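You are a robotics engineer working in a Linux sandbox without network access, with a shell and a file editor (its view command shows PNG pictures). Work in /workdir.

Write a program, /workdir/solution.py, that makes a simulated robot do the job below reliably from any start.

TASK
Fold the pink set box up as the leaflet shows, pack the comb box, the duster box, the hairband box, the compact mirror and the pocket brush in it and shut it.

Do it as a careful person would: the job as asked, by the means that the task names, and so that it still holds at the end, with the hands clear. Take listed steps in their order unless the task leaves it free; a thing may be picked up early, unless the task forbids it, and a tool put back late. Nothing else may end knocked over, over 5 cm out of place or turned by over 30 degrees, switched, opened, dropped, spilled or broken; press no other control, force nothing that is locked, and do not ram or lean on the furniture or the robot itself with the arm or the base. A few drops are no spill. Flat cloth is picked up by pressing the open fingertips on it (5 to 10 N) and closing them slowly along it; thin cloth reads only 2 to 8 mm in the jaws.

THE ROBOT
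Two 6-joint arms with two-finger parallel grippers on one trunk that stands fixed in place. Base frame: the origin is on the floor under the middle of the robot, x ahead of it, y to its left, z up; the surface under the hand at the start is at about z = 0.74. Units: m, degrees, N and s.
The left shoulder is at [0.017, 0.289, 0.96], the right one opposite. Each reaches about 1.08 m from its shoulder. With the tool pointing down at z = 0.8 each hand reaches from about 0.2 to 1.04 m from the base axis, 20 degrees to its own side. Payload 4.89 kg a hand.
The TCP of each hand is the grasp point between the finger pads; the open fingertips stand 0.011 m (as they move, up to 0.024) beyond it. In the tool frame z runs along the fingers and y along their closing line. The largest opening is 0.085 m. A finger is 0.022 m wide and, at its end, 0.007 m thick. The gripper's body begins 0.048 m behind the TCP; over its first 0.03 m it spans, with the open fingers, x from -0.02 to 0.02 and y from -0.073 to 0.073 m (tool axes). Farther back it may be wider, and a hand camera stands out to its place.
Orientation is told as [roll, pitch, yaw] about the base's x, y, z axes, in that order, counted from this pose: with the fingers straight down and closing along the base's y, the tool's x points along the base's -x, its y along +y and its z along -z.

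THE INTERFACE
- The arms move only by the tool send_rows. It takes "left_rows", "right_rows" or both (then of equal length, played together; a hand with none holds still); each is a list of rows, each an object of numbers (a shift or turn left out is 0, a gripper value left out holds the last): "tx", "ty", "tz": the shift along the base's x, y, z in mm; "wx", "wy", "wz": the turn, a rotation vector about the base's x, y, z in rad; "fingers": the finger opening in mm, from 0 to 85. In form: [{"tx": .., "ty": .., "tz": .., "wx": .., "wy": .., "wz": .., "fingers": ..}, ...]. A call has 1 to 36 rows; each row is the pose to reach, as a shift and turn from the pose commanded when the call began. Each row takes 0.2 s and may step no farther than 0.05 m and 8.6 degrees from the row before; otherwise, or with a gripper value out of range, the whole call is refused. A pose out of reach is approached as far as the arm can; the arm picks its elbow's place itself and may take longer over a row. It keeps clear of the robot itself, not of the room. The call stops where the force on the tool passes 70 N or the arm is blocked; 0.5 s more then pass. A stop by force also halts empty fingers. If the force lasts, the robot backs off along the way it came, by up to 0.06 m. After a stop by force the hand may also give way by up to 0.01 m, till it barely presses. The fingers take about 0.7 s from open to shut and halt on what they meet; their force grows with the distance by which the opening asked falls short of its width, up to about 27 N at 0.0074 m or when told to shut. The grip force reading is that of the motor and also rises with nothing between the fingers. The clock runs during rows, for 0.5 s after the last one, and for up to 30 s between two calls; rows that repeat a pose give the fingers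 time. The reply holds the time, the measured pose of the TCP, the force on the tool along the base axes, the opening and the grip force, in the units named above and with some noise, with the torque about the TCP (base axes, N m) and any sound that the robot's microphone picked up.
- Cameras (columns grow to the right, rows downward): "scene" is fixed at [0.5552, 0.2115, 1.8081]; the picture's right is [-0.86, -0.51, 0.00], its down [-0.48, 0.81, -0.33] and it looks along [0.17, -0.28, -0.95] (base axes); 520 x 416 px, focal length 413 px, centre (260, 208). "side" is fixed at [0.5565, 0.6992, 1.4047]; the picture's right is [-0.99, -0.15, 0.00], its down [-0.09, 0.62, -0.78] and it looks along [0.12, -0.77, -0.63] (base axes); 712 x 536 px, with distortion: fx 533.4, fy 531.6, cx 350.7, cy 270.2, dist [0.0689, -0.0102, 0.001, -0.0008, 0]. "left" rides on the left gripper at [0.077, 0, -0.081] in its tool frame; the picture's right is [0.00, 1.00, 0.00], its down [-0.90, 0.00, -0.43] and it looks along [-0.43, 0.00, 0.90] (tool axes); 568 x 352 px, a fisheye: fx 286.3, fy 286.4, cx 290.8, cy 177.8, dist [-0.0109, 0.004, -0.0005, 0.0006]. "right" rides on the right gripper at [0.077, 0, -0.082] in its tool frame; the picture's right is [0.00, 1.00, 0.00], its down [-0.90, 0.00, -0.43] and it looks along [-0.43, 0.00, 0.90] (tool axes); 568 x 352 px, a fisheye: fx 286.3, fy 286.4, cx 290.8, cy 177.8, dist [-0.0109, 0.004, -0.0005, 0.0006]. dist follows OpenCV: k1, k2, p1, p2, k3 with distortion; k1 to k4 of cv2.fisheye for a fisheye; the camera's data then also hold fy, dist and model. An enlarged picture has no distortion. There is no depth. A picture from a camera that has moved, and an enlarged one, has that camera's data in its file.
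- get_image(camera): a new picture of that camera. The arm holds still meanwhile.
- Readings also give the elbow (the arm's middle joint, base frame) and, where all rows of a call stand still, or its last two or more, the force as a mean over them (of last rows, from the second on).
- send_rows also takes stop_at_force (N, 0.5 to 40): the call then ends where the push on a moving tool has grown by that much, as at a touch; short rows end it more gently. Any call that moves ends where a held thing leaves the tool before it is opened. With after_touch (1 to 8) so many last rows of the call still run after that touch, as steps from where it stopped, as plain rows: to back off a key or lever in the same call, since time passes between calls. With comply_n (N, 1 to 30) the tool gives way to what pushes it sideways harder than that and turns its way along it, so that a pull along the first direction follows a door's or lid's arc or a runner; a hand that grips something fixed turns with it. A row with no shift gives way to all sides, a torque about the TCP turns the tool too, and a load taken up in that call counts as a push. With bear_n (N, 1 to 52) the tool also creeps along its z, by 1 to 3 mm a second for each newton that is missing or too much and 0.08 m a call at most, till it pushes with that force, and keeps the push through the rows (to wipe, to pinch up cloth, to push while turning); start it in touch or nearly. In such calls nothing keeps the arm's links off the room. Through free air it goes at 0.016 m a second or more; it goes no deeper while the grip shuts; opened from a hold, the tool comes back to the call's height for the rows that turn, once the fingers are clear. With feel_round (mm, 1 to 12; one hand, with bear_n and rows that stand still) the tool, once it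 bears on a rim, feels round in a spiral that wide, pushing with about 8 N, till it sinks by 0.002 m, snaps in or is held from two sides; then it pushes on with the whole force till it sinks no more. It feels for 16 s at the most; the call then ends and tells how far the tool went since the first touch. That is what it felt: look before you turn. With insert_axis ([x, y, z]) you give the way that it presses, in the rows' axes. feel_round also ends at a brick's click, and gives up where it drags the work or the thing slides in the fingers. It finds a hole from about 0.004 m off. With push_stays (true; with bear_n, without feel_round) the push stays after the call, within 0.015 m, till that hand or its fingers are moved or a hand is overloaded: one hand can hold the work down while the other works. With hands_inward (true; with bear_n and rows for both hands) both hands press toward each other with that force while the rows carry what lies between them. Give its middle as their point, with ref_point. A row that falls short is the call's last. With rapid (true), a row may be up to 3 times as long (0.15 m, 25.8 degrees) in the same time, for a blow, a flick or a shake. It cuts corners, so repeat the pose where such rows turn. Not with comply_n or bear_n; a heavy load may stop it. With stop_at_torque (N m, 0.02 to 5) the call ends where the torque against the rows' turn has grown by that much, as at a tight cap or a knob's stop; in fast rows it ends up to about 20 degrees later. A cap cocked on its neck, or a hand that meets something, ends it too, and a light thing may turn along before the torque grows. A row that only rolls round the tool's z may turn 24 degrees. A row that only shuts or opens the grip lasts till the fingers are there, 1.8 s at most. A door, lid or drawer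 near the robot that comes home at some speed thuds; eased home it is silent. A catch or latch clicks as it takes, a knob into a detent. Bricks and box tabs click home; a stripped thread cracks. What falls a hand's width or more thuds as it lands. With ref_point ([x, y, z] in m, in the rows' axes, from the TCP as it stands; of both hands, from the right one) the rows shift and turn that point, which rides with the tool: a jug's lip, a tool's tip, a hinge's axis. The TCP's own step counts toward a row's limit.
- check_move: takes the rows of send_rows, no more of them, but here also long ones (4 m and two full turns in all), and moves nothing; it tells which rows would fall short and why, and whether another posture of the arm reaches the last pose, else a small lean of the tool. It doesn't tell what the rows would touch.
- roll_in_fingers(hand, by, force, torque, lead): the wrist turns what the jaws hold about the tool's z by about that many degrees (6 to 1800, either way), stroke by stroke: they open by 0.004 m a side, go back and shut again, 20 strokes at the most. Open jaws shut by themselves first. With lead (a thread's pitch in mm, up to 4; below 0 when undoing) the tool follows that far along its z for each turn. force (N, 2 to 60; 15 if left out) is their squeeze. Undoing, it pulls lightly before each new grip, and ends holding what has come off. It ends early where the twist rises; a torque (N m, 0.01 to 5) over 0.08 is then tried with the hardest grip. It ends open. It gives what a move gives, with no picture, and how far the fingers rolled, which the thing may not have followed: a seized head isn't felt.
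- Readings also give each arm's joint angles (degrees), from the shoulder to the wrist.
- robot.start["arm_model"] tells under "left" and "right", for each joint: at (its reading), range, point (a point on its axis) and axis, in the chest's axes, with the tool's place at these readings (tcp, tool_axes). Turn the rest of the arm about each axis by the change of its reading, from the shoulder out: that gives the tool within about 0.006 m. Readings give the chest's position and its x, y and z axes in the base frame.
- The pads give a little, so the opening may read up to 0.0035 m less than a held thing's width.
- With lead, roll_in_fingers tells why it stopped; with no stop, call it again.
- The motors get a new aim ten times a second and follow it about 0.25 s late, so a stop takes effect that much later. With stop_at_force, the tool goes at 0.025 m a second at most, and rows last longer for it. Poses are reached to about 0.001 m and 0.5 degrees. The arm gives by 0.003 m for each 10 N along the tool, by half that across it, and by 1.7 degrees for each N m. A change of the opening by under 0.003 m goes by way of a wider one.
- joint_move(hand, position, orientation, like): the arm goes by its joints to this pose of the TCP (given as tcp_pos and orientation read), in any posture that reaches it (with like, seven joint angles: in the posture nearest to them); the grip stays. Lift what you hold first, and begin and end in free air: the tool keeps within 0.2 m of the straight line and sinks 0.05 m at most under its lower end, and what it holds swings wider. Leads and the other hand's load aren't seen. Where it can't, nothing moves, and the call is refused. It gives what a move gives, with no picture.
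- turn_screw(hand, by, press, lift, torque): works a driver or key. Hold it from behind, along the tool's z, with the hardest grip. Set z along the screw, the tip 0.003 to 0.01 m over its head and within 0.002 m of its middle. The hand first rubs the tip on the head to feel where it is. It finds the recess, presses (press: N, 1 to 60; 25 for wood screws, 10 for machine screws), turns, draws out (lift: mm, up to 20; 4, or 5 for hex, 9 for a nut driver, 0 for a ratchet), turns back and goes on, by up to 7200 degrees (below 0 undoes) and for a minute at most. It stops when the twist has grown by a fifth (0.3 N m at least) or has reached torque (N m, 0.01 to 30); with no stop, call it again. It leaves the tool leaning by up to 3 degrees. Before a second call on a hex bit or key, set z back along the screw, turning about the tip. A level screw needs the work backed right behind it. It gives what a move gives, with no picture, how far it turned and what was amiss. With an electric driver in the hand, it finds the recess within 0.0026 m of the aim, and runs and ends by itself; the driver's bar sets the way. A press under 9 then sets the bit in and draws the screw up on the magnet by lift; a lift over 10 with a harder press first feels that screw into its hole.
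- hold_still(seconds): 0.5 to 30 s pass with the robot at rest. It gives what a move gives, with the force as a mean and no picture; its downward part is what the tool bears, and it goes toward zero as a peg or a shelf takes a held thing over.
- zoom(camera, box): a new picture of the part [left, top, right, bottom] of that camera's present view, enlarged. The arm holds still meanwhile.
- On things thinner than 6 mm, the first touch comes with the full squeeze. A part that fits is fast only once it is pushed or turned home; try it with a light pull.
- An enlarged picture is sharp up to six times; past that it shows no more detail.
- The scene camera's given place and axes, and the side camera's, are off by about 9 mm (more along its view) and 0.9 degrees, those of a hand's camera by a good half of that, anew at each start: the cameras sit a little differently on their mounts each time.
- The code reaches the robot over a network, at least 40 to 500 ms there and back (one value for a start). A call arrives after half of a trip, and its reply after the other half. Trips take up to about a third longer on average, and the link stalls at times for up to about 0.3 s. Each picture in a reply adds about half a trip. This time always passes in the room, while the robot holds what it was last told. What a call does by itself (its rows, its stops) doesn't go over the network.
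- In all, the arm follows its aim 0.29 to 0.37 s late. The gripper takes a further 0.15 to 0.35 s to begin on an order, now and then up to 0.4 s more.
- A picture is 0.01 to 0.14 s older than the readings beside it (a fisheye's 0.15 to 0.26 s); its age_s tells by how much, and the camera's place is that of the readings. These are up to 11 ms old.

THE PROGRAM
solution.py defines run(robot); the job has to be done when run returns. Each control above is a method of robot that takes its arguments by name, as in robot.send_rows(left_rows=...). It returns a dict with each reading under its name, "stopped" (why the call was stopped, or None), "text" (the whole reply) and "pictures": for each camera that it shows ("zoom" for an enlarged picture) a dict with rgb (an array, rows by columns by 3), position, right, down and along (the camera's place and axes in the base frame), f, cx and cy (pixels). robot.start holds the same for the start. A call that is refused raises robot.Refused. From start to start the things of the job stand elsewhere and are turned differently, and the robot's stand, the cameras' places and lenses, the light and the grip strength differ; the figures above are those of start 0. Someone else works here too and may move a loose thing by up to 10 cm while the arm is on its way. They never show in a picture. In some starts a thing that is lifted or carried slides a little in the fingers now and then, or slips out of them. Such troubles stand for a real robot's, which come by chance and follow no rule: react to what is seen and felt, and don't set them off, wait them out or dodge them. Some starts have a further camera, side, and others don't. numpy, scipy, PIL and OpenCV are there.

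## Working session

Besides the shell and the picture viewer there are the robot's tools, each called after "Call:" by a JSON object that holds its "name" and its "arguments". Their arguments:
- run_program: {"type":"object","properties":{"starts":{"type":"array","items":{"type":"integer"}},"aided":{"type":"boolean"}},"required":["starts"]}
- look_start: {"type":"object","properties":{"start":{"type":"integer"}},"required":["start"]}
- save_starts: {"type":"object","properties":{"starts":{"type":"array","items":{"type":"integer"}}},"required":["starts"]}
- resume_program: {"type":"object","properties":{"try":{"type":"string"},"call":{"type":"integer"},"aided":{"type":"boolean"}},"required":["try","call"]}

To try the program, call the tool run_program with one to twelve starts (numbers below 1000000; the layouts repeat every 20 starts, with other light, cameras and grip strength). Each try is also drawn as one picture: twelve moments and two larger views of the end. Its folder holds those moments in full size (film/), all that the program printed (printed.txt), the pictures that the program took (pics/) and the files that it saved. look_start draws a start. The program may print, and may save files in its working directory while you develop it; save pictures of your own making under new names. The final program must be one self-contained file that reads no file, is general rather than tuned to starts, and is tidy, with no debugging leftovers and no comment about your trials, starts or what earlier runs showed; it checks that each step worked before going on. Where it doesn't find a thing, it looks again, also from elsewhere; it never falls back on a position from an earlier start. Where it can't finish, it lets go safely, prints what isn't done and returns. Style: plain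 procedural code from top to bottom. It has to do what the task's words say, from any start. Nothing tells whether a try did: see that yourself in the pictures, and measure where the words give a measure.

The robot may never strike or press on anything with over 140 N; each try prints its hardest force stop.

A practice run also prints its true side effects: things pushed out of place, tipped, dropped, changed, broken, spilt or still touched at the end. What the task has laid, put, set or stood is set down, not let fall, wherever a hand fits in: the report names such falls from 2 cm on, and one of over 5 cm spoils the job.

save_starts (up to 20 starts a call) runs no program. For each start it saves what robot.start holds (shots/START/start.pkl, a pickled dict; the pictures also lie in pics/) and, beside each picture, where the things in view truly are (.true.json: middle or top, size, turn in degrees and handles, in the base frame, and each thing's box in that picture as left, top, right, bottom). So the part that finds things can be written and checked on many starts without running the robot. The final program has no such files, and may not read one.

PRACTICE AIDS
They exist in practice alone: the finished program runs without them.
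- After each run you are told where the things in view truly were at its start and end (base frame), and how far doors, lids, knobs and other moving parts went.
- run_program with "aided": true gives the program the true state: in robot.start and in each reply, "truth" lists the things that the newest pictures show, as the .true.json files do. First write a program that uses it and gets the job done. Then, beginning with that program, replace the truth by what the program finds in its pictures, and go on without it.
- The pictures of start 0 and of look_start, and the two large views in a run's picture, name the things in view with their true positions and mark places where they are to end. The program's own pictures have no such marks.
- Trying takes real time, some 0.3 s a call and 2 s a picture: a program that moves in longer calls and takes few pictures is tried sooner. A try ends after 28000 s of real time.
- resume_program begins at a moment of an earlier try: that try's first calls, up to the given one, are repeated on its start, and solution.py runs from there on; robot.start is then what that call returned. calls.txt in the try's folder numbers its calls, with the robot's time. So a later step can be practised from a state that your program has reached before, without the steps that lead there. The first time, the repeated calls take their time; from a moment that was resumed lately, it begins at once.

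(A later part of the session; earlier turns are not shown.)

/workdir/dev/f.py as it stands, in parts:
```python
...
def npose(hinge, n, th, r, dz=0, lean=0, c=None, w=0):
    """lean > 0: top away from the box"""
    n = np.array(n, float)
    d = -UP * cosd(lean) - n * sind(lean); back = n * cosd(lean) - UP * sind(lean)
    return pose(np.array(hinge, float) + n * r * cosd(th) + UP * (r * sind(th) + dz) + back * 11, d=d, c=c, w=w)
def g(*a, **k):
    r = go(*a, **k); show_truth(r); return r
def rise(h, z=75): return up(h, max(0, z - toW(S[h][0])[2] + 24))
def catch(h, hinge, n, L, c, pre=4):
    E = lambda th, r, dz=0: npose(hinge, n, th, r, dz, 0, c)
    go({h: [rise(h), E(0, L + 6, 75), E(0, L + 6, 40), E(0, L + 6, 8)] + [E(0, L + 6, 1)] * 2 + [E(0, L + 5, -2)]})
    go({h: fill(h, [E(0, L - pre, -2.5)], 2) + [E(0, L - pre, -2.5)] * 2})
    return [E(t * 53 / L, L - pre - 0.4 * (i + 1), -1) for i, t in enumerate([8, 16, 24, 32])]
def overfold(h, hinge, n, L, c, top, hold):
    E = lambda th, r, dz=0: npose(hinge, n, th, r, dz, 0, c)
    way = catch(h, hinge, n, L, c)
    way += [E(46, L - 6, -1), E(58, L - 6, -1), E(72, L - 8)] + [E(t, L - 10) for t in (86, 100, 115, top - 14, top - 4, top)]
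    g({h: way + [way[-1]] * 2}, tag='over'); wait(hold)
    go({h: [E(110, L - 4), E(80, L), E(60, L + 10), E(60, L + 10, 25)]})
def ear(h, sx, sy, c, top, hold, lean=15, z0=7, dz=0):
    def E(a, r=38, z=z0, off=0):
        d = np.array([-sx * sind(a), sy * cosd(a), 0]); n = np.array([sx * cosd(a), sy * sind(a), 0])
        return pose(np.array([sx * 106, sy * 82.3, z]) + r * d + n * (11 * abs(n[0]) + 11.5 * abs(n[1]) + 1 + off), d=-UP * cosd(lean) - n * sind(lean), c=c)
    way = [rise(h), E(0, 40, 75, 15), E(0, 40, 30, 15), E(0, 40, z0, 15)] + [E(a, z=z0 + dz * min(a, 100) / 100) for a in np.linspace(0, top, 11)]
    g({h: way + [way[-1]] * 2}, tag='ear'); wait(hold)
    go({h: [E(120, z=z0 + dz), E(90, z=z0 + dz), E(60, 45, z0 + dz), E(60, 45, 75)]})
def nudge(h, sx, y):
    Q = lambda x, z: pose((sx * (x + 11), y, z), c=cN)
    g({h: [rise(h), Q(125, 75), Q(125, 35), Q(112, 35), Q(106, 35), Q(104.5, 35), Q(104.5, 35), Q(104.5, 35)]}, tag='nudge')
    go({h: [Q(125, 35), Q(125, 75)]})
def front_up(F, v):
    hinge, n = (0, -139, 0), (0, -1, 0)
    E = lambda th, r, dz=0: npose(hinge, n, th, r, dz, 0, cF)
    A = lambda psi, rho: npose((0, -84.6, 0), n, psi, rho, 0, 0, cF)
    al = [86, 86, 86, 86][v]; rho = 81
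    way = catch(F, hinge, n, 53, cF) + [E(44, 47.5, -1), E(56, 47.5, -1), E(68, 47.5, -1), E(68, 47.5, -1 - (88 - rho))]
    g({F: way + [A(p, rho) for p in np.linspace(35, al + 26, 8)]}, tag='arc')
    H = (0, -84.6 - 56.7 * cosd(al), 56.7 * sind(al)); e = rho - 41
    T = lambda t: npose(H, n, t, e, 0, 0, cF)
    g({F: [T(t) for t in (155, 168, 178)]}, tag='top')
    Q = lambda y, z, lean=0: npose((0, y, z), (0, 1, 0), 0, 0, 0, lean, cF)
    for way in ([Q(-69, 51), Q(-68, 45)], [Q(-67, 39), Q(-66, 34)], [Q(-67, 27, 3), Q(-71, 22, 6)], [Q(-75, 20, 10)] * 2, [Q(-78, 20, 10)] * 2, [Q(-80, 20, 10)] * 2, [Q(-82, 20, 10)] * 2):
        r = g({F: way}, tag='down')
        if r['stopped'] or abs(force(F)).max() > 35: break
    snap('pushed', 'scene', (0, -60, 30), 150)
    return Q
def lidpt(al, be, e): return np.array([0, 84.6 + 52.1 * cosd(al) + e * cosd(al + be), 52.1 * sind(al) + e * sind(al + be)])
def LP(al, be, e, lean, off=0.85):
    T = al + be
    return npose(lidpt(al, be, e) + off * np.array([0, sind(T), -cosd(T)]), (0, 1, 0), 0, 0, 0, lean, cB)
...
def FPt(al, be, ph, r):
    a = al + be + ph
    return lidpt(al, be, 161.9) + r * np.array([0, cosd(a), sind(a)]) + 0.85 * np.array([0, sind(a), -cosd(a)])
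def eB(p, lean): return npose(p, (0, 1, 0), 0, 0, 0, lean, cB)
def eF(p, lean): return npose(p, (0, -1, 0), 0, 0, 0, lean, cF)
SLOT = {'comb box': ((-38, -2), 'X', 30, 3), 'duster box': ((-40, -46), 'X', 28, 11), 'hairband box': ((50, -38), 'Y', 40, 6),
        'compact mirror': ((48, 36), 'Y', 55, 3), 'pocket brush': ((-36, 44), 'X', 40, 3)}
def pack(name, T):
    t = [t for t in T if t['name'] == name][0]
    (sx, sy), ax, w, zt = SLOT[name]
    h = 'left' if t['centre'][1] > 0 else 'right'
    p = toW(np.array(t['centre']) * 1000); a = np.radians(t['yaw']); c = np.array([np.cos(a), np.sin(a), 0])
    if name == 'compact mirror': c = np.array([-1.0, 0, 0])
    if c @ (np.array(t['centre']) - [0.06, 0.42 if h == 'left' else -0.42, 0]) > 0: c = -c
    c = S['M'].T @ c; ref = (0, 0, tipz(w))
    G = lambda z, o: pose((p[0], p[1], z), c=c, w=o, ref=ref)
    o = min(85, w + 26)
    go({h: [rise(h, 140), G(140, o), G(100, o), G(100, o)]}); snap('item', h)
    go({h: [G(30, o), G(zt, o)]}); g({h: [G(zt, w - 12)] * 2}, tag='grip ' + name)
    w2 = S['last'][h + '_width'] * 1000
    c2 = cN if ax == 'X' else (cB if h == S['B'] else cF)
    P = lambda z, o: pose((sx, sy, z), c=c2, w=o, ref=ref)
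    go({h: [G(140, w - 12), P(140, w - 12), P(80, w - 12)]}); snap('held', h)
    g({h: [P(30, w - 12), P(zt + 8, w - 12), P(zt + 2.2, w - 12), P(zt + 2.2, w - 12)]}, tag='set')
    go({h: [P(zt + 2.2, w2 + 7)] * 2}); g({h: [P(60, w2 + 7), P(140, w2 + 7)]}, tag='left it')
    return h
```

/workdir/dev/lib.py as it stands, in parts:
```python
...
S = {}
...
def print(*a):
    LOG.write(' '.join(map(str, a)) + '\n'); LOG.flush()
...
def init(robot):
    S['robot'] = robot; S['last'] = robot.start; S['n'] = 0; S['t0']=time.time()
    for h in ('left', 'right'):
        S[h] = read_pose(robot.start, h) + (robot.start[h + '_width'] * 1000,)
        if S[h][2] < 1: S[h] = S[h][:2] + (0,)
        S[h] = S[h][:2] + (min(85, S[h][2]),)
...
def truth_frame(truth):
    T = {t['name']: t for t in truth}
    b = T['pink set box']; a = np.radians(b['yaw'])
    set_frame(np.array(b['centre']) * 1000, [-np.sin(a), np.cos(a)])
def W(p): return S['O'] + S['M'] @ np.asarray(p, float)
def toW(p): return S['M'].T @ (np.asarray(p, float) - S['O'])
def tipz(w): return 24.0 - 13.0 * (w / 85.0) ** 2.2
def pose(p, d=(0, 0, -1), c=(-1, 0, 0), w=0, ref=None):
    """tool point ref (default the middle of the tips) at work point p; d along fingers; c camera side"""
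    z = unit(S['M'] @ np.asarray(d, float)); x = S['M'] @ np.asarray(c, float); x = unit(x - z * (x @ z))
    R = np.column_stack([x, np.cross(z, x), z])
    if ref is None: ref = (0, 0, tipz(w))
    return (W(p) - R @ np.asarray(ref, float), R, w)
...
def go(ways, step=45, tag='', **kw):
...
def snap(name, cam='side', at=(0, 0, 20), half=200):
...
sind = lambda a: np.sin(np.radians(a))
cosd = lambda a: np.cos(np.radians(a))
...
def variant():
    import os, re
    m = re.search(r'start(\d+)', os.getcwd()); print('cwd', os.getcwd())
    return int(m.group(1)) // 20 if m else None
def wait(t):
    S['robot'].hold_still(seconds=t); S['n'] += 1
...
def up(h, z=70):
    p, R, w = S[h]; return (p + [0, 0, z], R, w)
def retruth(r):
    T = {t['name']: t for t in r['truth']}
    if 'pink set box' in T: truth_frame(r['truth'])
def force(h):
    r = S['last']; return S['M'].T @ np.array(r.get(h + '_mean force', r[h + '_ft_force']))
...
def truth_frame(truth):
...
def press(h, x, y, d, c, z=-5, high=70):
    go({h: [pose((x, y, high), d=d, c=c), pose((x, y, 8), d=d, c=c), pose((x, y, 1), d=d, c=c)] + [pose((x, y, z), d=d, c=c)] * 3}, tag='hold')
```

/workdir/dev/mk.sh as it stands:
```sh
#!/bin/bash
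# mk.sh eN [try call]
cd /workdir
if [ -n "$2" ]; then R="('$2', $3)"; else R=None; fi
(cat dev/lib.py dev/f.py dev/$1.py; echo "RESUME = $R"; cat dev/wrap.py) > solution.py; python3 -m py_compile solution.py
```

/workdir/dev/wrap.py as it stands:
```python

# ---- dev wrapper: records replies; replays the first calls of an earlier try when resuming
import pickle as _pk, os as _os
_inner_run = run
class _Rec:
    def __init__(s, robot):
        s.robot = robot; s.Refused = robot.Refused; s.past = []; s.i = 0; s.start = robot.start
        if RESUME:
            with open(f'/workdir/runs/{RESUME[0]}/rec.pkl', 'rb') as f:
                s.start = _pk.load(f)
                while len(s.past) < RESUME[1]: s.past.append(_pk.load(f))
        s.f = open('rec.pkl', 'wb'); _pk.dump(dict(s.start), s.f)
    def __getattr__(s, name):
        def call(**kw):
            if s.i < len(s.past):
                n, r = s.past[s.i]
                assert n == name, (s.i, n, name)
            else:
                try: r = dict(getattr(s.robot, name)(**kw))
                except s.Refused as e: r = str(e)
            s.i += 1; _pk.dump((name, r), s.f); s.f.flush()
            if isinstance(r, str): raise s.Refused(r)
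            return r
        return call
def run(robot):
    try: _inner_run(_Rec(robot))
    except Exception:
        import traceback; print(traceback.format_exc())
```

```bash
cd /workdir; for s in 14 34 54 74; do python3 dev/lg.py 030_start$s 22 80 | cut -c1-190; done
```

```text
== 030_start14
24 snap ears | lfe=90
27 arc l(1,-0,2) r(0,2,18) | iw=53 wt=10 fw=88 rfe=90
28 top l(1,-0,3) r(1,2,19) | iw=76 wt=13 fw=90
29 down l(-2,-2,18) r(1,2,18) | iw=94 lfe=95 rfe=96
30 down l(0,2,5) r(-0,2,19) | iw=124 wt=15 rfe=90 lfe=90
31 down l(-0,5,6) r(0,3,18) | wt=34 ls=87
32 down l(-0,3,2) r(-1,1,17) | iw=127 wt=43
33 down l(2,4,-1) r(1,1,18) | wt=46
34 down l(1,5,-1) r(-0,1,18) | wt=50
35 down l(1,6,-0) r(-0,1,18) | wt=52
37 latch l(-0,12,8) r(1,-0,18) heard: click, click | iw=90 wt=90 ls=89
38 off r(1,-2,18) | rs=89
41 ear l(-3,0,18)  | rbe=160
44 ear l(-2,1,18)  | lbe=157
47 snap backears | lbe=90
52 over l(-6,-1,16)  | lw=162 rbe=91
55 snap wingA | lw=94
58 over l(1,-0,15) r(-0,-1,2) | rw=159
61 snap wingB | rw=92
64 flap l(1,-2,15) r(-1,3,1) | flap=102
67 snap flap | flap=58
71 pinch w=2.0 l(-4,-1,27)  | flap=80
72 raise w=2.0 l(-4,-1,27) r(3,0,2) | flap=38 lid=20
78 snap lidrest | box(2, 0, 0) flap=55
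== 030_start34
24 snap ears | lfe=88
27 arc r(-1,2,21) | iw=54 wt=10 fw=90 rfe=90
28 top l(1,0,2) r(-1,2,21) | iw=77 wt=13 lfe=90
29 down l(-3,-5,22) r(1,1,20) | iw=86 wt=16 fw=91 rfe=102 lfe=98
30 down l(-8,-5,41) r(1,2,18) | wt=18
31 snap pushed | iw=87
32 latch l(-2,4,27) r(0,1,19) heard: click, click | iw=90 fw=90 wt=90 rfe=90 lfe=90 rs=89
33 off r(-0,1,20) | ls=89
36 ear l(-3,1,18)  | rbe=161
39 ear l(-2,1,18)  | lbe=157
42 snap backears | lbe=89
47 over l(-6,-1,16)  | lw=160 rbe=91
50 snap wingA | lw=92
53 over l(1,-1,15) r(-0,-1,2) | rw=160
56 snap wingB | rw=92
59 flap l(1,-3,15) r(-1,2,1) | flap=100
62 snap flap | flap=57
66 pinch w=1.9 l(-5,1,22) r(-0,3,0) | flap=81
67 raise w=1.9 l(-5,2,22) r(-2,-0,2) | flap=37 lid=18
73 snap lidrest | flap=55
76 snap item | lid=7
78 grip comb box w=29.5  | bw=31
80 snap held | box(45, -315, 7) flap=78
== 030_start54
24 snap ears | lfe=89
27 arc l(-0,-1,2) r(0,2,21) | iw=58 wt=11 fw=84 rfe=90
28 top l(0,0,2) r(-0,1,20) | iw=80 wt=12 fw=87
29 down l(0,0,4) r(0,1,20) | iw=113 fw=90
30 down l(1,3,8) r(1,2,20) | iw=118 wt=19
31 down l(2,9,12) r(1,1,20) | iw=120 wt=35 ls=86
32 down l(1,5,3) r(-1,1,20) | wt=48 rs=88
33 down l(0,3,1) r(-1,1,20) | iw=125
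34 down l(1,3,0) r(0,1,20) | iw=127 wt=51
35 down l(-2,6,0) r(-0,-0,20) | wt=53
37 latch l(-0,10,5) r(0,-0,20) | iw=125
38 off r(-1,-2,20) | iw=74 fw=52 wt=27 ls=88
41 ear l(-7,-3,20)  | rbe=158 fw=49 rs=84
44 ear l(-6,-1,20)  | lbe=157 ls=85
47 snap backears | lbe=75 rfe=89 ls=74
52 over l(-5,-1,14) r(2,-0,2) | lw=161 rbe=90
55 snap wingA | lw=93
58 over l(1,-0,12) r(-0,-1,2) | rw=157
61 snap wingB | rw=90
63  l(-0,-1,2) r(-4,2,7) stops so far: 1, the hardest at 70 N stopped in row 6 (right hand): the force on the tool passed its limit at 70 N (the readings are from after the stop); the comman
64 flap stops so far: 1, the hardest at 70 N | 
66  l(-1,-0,2) stops so far: 1, the hardest at 70 N | 
68  stops so far: 1, the hardest at 70 N | 
69 hold l(-8,-1,26) stops so far: 1, the hardest at 70 N | 
70  w=60.5 l(-5,-1,26) stops so far: 1, the hardest at 70 N | 
71 pinch l(-5,-0,27) stops so far: 1, the hardest at 70 N | fw=39 iw=90 wt=32 lfe=100 rfe=92 rs=88 ls=83
72 raise l(-6,-1,27) stops so far: 1, the hardest at 70 N | 
75  l(-5,-0,27) stops so far: 1, the hardest at 70 N | 
76  w=71.0 l(-5,-0,27) stops so far: 1, the hardest at 70 N | 
77  w=71.0 l(-4,0,26) stops so far: 1, the hardest at 70 N | 
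79  w=59.6 w=60.8 stops so far: 1, the hardest at 70 N | 
80  w=57.0 stops so far: 1, the hardest at 70 N | 
== 030_start74
24 snap ears | lfe=91
27 arc l(-1,-1,2) r(0,1,18) | iw=53 wt=11 fw=88 rfe=90
28 top l(1,0,2) r(0,2,19) | iw=76 wt=13 fw=90
29 down l(0,1,4) r(-0,2,18) | iw=115
30 down l(1,2,9) r(-1,2,17) | iw=120 wt=17
31 down l(-1,7,10) r(-1,1,18) | wt=34 ls=87
32 down l(0,3,2) r(-1,1,18) | iw=122 wt=48
33 down l(-0,3,-0) r(0,2,18) | iw=127 rs=88
34 down l(2,4,0) r(-1,1,18) | wt=51
35 down l(0,7,-0) r(-0,0,18) | wt=53
37 latch l(-6,5,29) r(1,-1,16) heard: click, click | iw=90 wt=90
38 off r(0,-2,17) | ls=89
41 ear l(-5,-1,18)  | rbe=160
44 ear l(-4,-0,18)  | lbe=157
47 snap backears | lbe=90
52 over l(-4,-1,15)  | lw=162 rbe=91
55 snap wingA | lw=94
58 over l(2,-0,14) r(-0,0,2) | rw=160
61 snap wingB | rw=93
62  r(0,-1,3) stops so far: 1, the hardest at 70 N stopped in row 16 (right hand): the force on the tool passed its limit at 70 N (the readings are from after the stop); the commanded pose i
63  r(-4,6,14) stops so far: 1, the hardest at 70 N | 
64 flap l(-1,-1,2) stops so far: 1, the hardest at 70 N | 
66  stops so far: 1, the hardest at 70 N | 
68  stops so far: 1, the hardest at 70 N | 
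69 hold l(-8,-1,27) stops so far: 1, the hardest at 70 N | 
70  w=59.9 l(-6,-1,29) stops so far: 1, the hardest at 70 N | 
71 pinch l(-6,-2,28) stops so far: 1, the hardest at 70 N | 
72 raise l(-7,-2,28) stops so far: 1, the hardest at 70 N | 
75  l(-6,-3,28) stops so far: 1, the hardest at 70 N | 
76  w=70.0 l(-4,-0,27) stops so far: 1, the hardest at 70 N | 
77  w=70.0 l(-3,-0,26) stops so far: 1, the hardest at 70 N | 
79  w=60.9 w=60.1 stops so far: 1, the hardest at 70 N | 
80  w=55.8 r(-2,0,0) stops so far: 1, the hardest at 70 N | 
```

View /workdir/runs/030_start34/film.png

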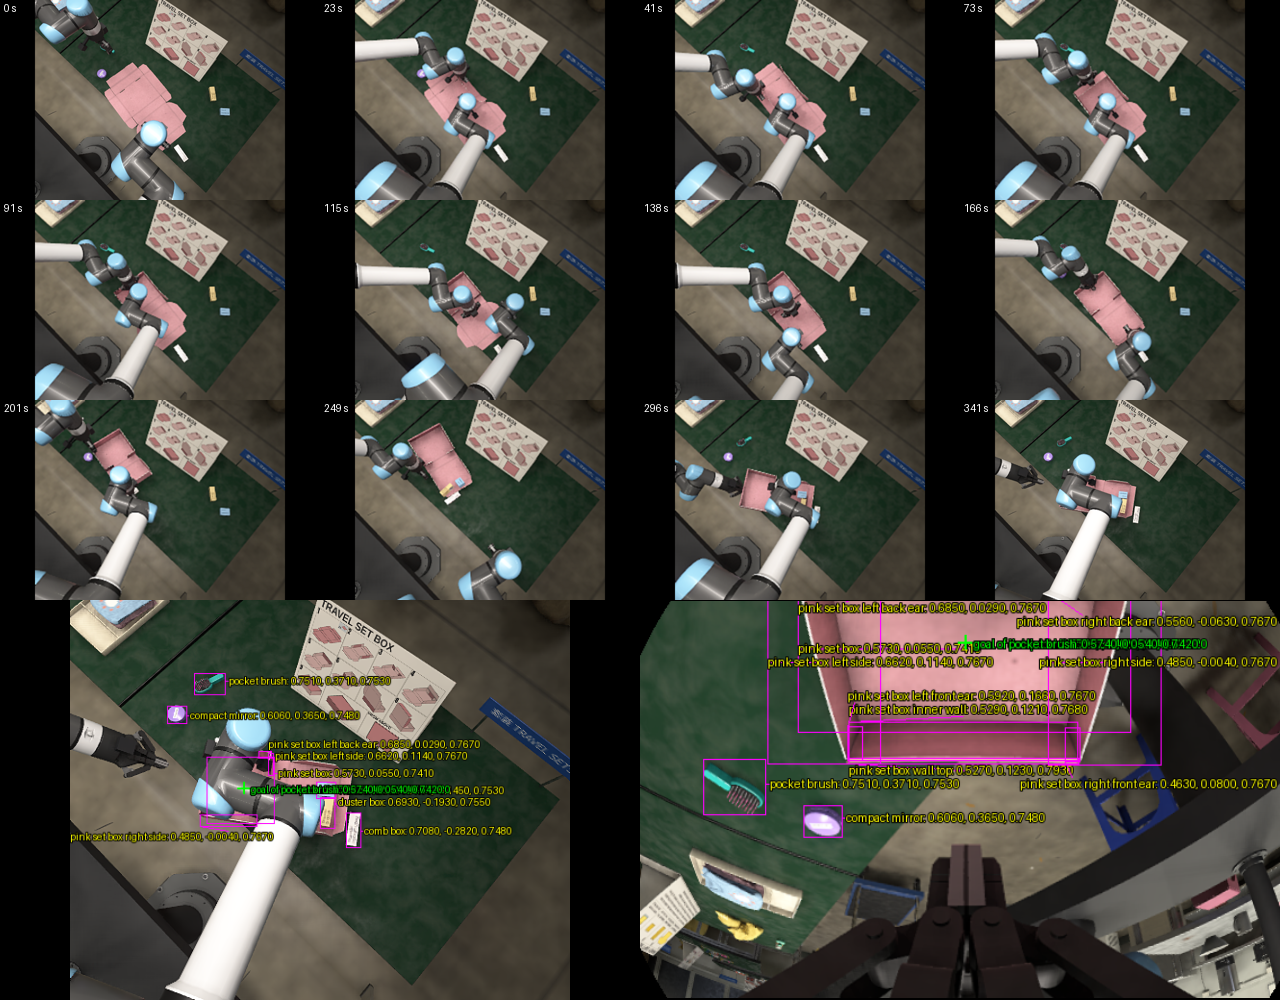

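```bash
cd /workdir; for s in 14 34 54 74; do grep -A1 'snap ears' runs/030_start$s/log.txt | tail -1 | cut -c1-250; done
python3 - <<'E'
s=open('dev/f.py').read()
i=s.index('def pack(name, T):')
s=s[:i]+'''def pack(name, T, to=None):
    t = [t for t in T if t['name'] == name][0]
    (sx, sy), ax, w, zt = SLOT[name]
    h = 'left' if t['centre'][1] > 0 else 'right'
    p = toW(np.array(t['centre']) * 1000); a = np.radians(t['yaw']); c = np.array([np.cos(a), np.sin(a), 0])
    if name == 'compact mirror': c = np.array([-1.0, 0, 0])
    if c @ (np.array(t['centre']) - [0.06, 0.42 if h == 'left' else -0.42, 0]) > 0: c = -c
    c = S['M'].T @ c; ref = (0, 0, tipz(w))
    G = lambda z, o: pose((p[0], p[1], z), c=c, w=o, ref=ref)
    o = min(85, w + 26)
    go({h: [rise(h, 90), G(90, o), G(90, o), G(90, o)]}); snap('item', h)
    go({h: [G(30, o), G(zt, o)]}); g({h: [G(zt, w - 12)] * 2}, tag='grip ' + name)
    w2 = S['last'][h + '_width'] * 1000
    c2 = cN if ax == 'X' else (cB if h == S['B'] else cF); z0 = 2.2; hi = 68 + zt
    if to is not None: sx, sy = p[:2] + to; c2 = c; z0 = 0.5; hi = 20
    P = lambda z, o: pose((sx, sy, z), c=c2, w=o, ref=ref)
    g({h: [G(hi, w - 12), P(hi, w - 12), P(hi, w - 12), P(min(hi, 30), w - 12), P(zt + 8, w - 12), P(zt + z0, w - 12), P(zt + z0, w - 12)]}, tag='set')
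    go({h: [P(zt + z0, w2 + 7)] * 2}); g({h: [P(60, w2 + 7), P(90, w2 + 7)]}, tag='left it')
    if to is not None: t['centre'] = list(W((sx, sy, 8)) / 1000)
    return h
def latch(F, x0=-20, w=70):
    def Rp(y, z, roll, yaw, lean, w):
        Rm = Rot.from_euler('yxz', [-roll, -lean, -yaw], degrees=True).as_matrix()
        d, c, u = Rm @ [0, 0, -1], Rm @ [0, -1, 0], Rm @ [1, 0, 0]
        return pose(np.array([x0 - 15, y, z]) - 11 * c + w / 2 * u, d=d, c=c, w=w)
    Q = lambda y, z, lean=0, w=0: npose((0, y, z), (0, 1, 0), 0, 0, 0, lean, cF)
    p, R, _ = S[F]
    g({F: [(p, R, w)] * 2}, tag='open')
    g({F: [Rp(-78, 26, a, 0, 10, w) for a in (0, 8, 16, 24, 30, 35)] + [Rp(-78.5, 25, 35, 7, 5, w), Rp(-79, 25, 35, 14, 0, w), Rp(-81, 24, 35, 14, 0, w)] + [Rp(-82.5, 23, 35, 14, 0, w)] * 2}, tag='roll')
    snap('rolled', 'side', (0, -70, 40), 130)
    for y, z in ((-82.5, 14), (-82.5, 10), (-82.5, 6), (-84, 20), (-84, 4)):
        r = g({F: [Rp(y, z, 35, 14, 0, w)] * 3}, tag=f'latch {z}')
        if 'click' in r['text']: break
    g({F: [Rp(-80, 25, 35, 14, 0, w), Rp(-65, 30, 35, 10, 0, w), pose((0, -40, 45), d=dF, c=cF, w=w), pose((0, -40, 45), d=dF, c=cF)]}, tag='off')
'''
s=s.replace("[Q(-78, 20, 10)] * 2, [Q(-80, 20, 10)] * 2, [Q(-82, 20, 10)] * 2):","[Q(-78, 20, 10)] * 2):").replace("    snap('pushed', 'scene', (0, -60, 30), 150)\n","")
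s=s.replace("        if r['stopped'] or abs(force(F)).max() > 35: break\n    return Q","    return Q")
open('dev/f.py','w').write(s)
E
cat > dev/e25.py <<'E'
def run(robot):
    init(robot); truth_frame(robot.start['truth']); v = variant() % 4; nd = variant() // 4 % 2
    T0 = [dict(t) for t in robot.start['truth']]
    F, B = S['F'], S['B']
    pack('comb box', T0, np.array([0, 70]))
    go({F: [pose((120, -60, 75), c=cN)], B: [pose((0, 70, 75), d=dB, c=cB)]})
    press(B, 0, 70, dB, cB)
    sd = (153, 6)
    overfold(F, (106, -60, 0), (1, 0, 0), 52.3, cN, *sd)
    retruth(snap('sideA'))
    overfold(F, (-106, -60, 0), (-1, 0, 0), 52.3, cN, *sd)
    retruth(snap('sideB'))
    k = dict(z0=7, dz=0)
    ear(F, -1, -1, cN, 163 - 5 * nd, 2, **k)
    if nd: nudge(F, -1, -60)
    ear(F, 1, -1, cN, 163 - 5 * nd, 2, **k)
    if nd: nudge(F, 1, -60)
    retruth(snap('ears'))
    front_up(F, v); latch(F)
    d3 = (0, 0.2, -1)
    go({B: [up(B), pose((-100, 150, 100), c=cN)], F: [pose((0, -45, 30), d=d3, c=cF)]})
    press(F, 0, -45, d3, cF, high=20)
    ear(B, -1, 1, cN, 163, 2, **k); ear(B, 1, 1, cN, 163, 2, **k); retruth(snap('backears'))
    go({B: [rise(B), pose((150, 260, 90), c=cN)], F: [rise(F, 90)]})
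    press(F, 0, 150, dF, cF, high=90)
    overfold(B, (102.5, 260, 0), (1, 0, 0), 45.5, cN, 160, 3); retruth(snap('wingA'))
    overfold(B, (-102.5, 260, 0), (-1, 0, 0), 45.5, cN, 160, 3); retruth(snap('wingB'))
    E = lambda th, r, dz=0: npose((0, 298.6, 0), (0, 1, 0), th, r, dz, 0, cB)
    way = catch(B, (0, 298.6, 0), (0, 1, 0), 45.4, cB) + [E(46, 39.4, -1), E(58, 39.4, -1), E(72, 37.4), E(86, 35.4), E(100, 35.4), E(100, 35.4)]
    g({B: way}, tag='flap'); wait(5); go({B: [E(80, 40), E(55, 44), E(45, 50), E(45, 55, 45)]})
    park = {F: pose((-50, -250, 120), c=cN, w=60), B: pose((-50, 300, 120), c=cN, w=60)}
    go({F: [rise(F, 100), park[F]], B: [rise(B, 100)]})
    retruth(snap('flap', 'scene', (0, 100, 20), 250))
    for name in SLOT:
        h = pack(name, T0)
        if name in ('hairband box', 'pocket brush'): go({h: [park[h]]})
    retruth(snap('packed', 'scene', (0, 20, 50), 200))
    def J(al, be, ph, w, back=0):
        a = al + be + ph; u = np.array([0, cosd(a), sind(a)])
        return pose(lidpt(al, be, 161.9) + u * (18 + back), d=-u, c=cN, w=w, ref=(0, 0, 24))
    ridge = lambda z: pose((0, -85, z), d=(0, sind(30), -cosd(30)), c=cF)
    g({F: [ridge(100), ridge(100), ridge(60), ridge(53), ridge(49), ridge(49), ridge(49)], B: [J(0, 0, 80, 60, 60), J(0, 0, 80, 60, 60), J(0, 0, 80, 60, 20), J(0, 0, 80, 60)]}, tag='ridge'); g({B: [J(0, 0, 80, 0)] * 2}, tag='pinch')
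    A = lambda a, w=0, back=0: J(a, min(a, 14), max(40, 80 - 0.55 * (a + min(a, 14))), w, back)
    g({B: [A(a) for a in (2, 6, 12, 20, 30, 40, 50, 58, 60, 60)]}, tag='raise'); wait(4)
    go({B: [A(a) for a in (50, 40, 30)] + [J(22, 6, 58, 0)]}); go({B: [J(22, 6, 58, 70)] * 2})
    go({B: [J(22, 6, 58, 70, 50), eB((0, 370, 180), 30), eB((0, 345, 40), 50), eB((0, 310, 28), 50)]}); retruth(snap('lidrest', 'side', (0, 120, 50), 200))
    go({B: [LP(8, 3, 135, 50)]})
    g({B: [LP(min(89, t - 6), t - min(89, t - 6), 130, np.clip(108 - t, 30, 50)) for t in (18, 24, 30, 36, 44, 52, 60, 69, 77, 85, 93, 101, 109)]}, step=20, tag='up'); snap('up', 'scene', (0, 0, 40), 170)
    e = [125, 45, 75, 110][v]
    stop = lambda y, z: npose((0, y, z), (0, -1, 0), 0, 0, 0, 40, cF)
    g({B: [LP(89, 20, e, 30)]}, step=20, tag='slide')
    go({F: [ridge(60), eF((0, -140, 80), 25), eF((0, -140, 125), 25)]})
    g({B: [LP(89, t - 89, e, 25) for t in (117, 125, 133, 141, 147, 152, 155, 155)]}, step=20, tag='down'); snap('close', 'scene', (0, 0, 40), 170)
    g({F: [eF(FPt(90, 66, 45, 33), 25)] + [eF(FPt(90, 66, 64, 33), 25)] * 2}, tag='touch')
    if v == 0: g({B: [up(B, 20), eB((0, 115, 130), 25), eB((0, 110, 40), 25), eB((0, 86, 40), 25), eB((0, 86, 40), 25)]}, step=25, tag='behind')
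    for part in (((66, 76, 33), (66, 90, 33), (66, 104, 33), (67, 113, 33)), ((72, 112, 31), (76, 110, 26)), ((79, 106, 20), (80, 100, 18))):
        ways = {F: [eF(FPt(90, *k), 25) for k in part]}
        if v: ways[B] = [LP(90, k[0], e, 25) for k in part]
        g(ways, step=20, tag=f'tuck {part[-1]}')
    snap('tucked', 'scene', (0, 0, 40), 170)
    if v == 0:
        g({F: [eF((0, -100, 70), 25), eF((0, -100, 110), 25), eF((0, -55, 110), 10), eF((0, -55, 90), 10)]}, tag='over')
        g({F: [eF((0, -55, z), 10) for z in (80, 70, 60, 56, 55, 55, 55)]}, tag='home')
    else:
        g({F: [eF((0, -110, 70), 30), stop(-110, 35), stop(-87, 35)]}, tag='stop')
        g({B: [LP(90, be, e, 25) for be in (84, 88)] + [LP(90, 88, 130, 25), LP(90, 90.5, 130, 25), LP(90, 90.5, 130, 25)]}, step=15, tag='home')
    snap('home', 'scene', (0, 0, 40), 170); wait(8)
    g({B: [up(B, 10), up(B, 150)], F: [up(F, 10), up(F, 150)] if v == 0 else [stop(-130, 45), stop(-180, 150)]}, step=25)
    snap('end', 'side', (0, 0, 40), 170); wait(10); snap('end', 'scene', (0, 0, 40), 170)
E
python3 - <<'E'
import numpy as np
from scipy.spatial.transform import Rotation as Rot
for a in ((0,0,10),(35,0,10),(35,14,0)):
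    Rm = Rot.from_euler('yxz', [-a[0], -a[2], -a[1]], degrees=True).as_matrix()
    print(a,[np.round(Rm@v,2) for v in ([0,0,-1],[0,-1,0],[1,0,0])])
E
dev/mk.sh e25
```

```text
    truth: box=[-0. -1.  1.] yaw=171.0 tilt=0 left front ear=90.2 left back ear=-11.8 right back ear=-12.9 left side=84.6 right side=85.0 
    truth: box=[0. 0. 1.] yaw=171.0 tilt=0 left front ear=88.5 right back ear=-12.0 left back ear=-11.4 right side=85.2 left side=84.0 
    truth: box=[-0. -0.  1.] yaw=171.0 tilt=0 left front ear=89.2 left back ear=-11.7 right back ear=-11.8 left side=84.8 right side=85.6 
    truth: box=[0. 0. 1.] yaw=171.0 tilt=0 left front ear=90.6 left back ear=-11.7 right back ear=-14.3 left side=84.4 right side=85.2 
(0, 0, 10) [array([ 0.  , -0.17, -0.98]), array([ 0.  , -0.98,  0.17]), array([1., 0., 0.])]
(35, 0, 10) [array([ 0.57, -0.14, -0.81]), array([-0.  , -0.98,  0.17]), array([0.82, 0.1 , 0.56])]
(35, 14, 0) [array([ 0.56, -0.14, -0.82]), array([-0.24, -0.97,  0.  ]), array([ 0.79, -0.2 ,  0.57])]
```

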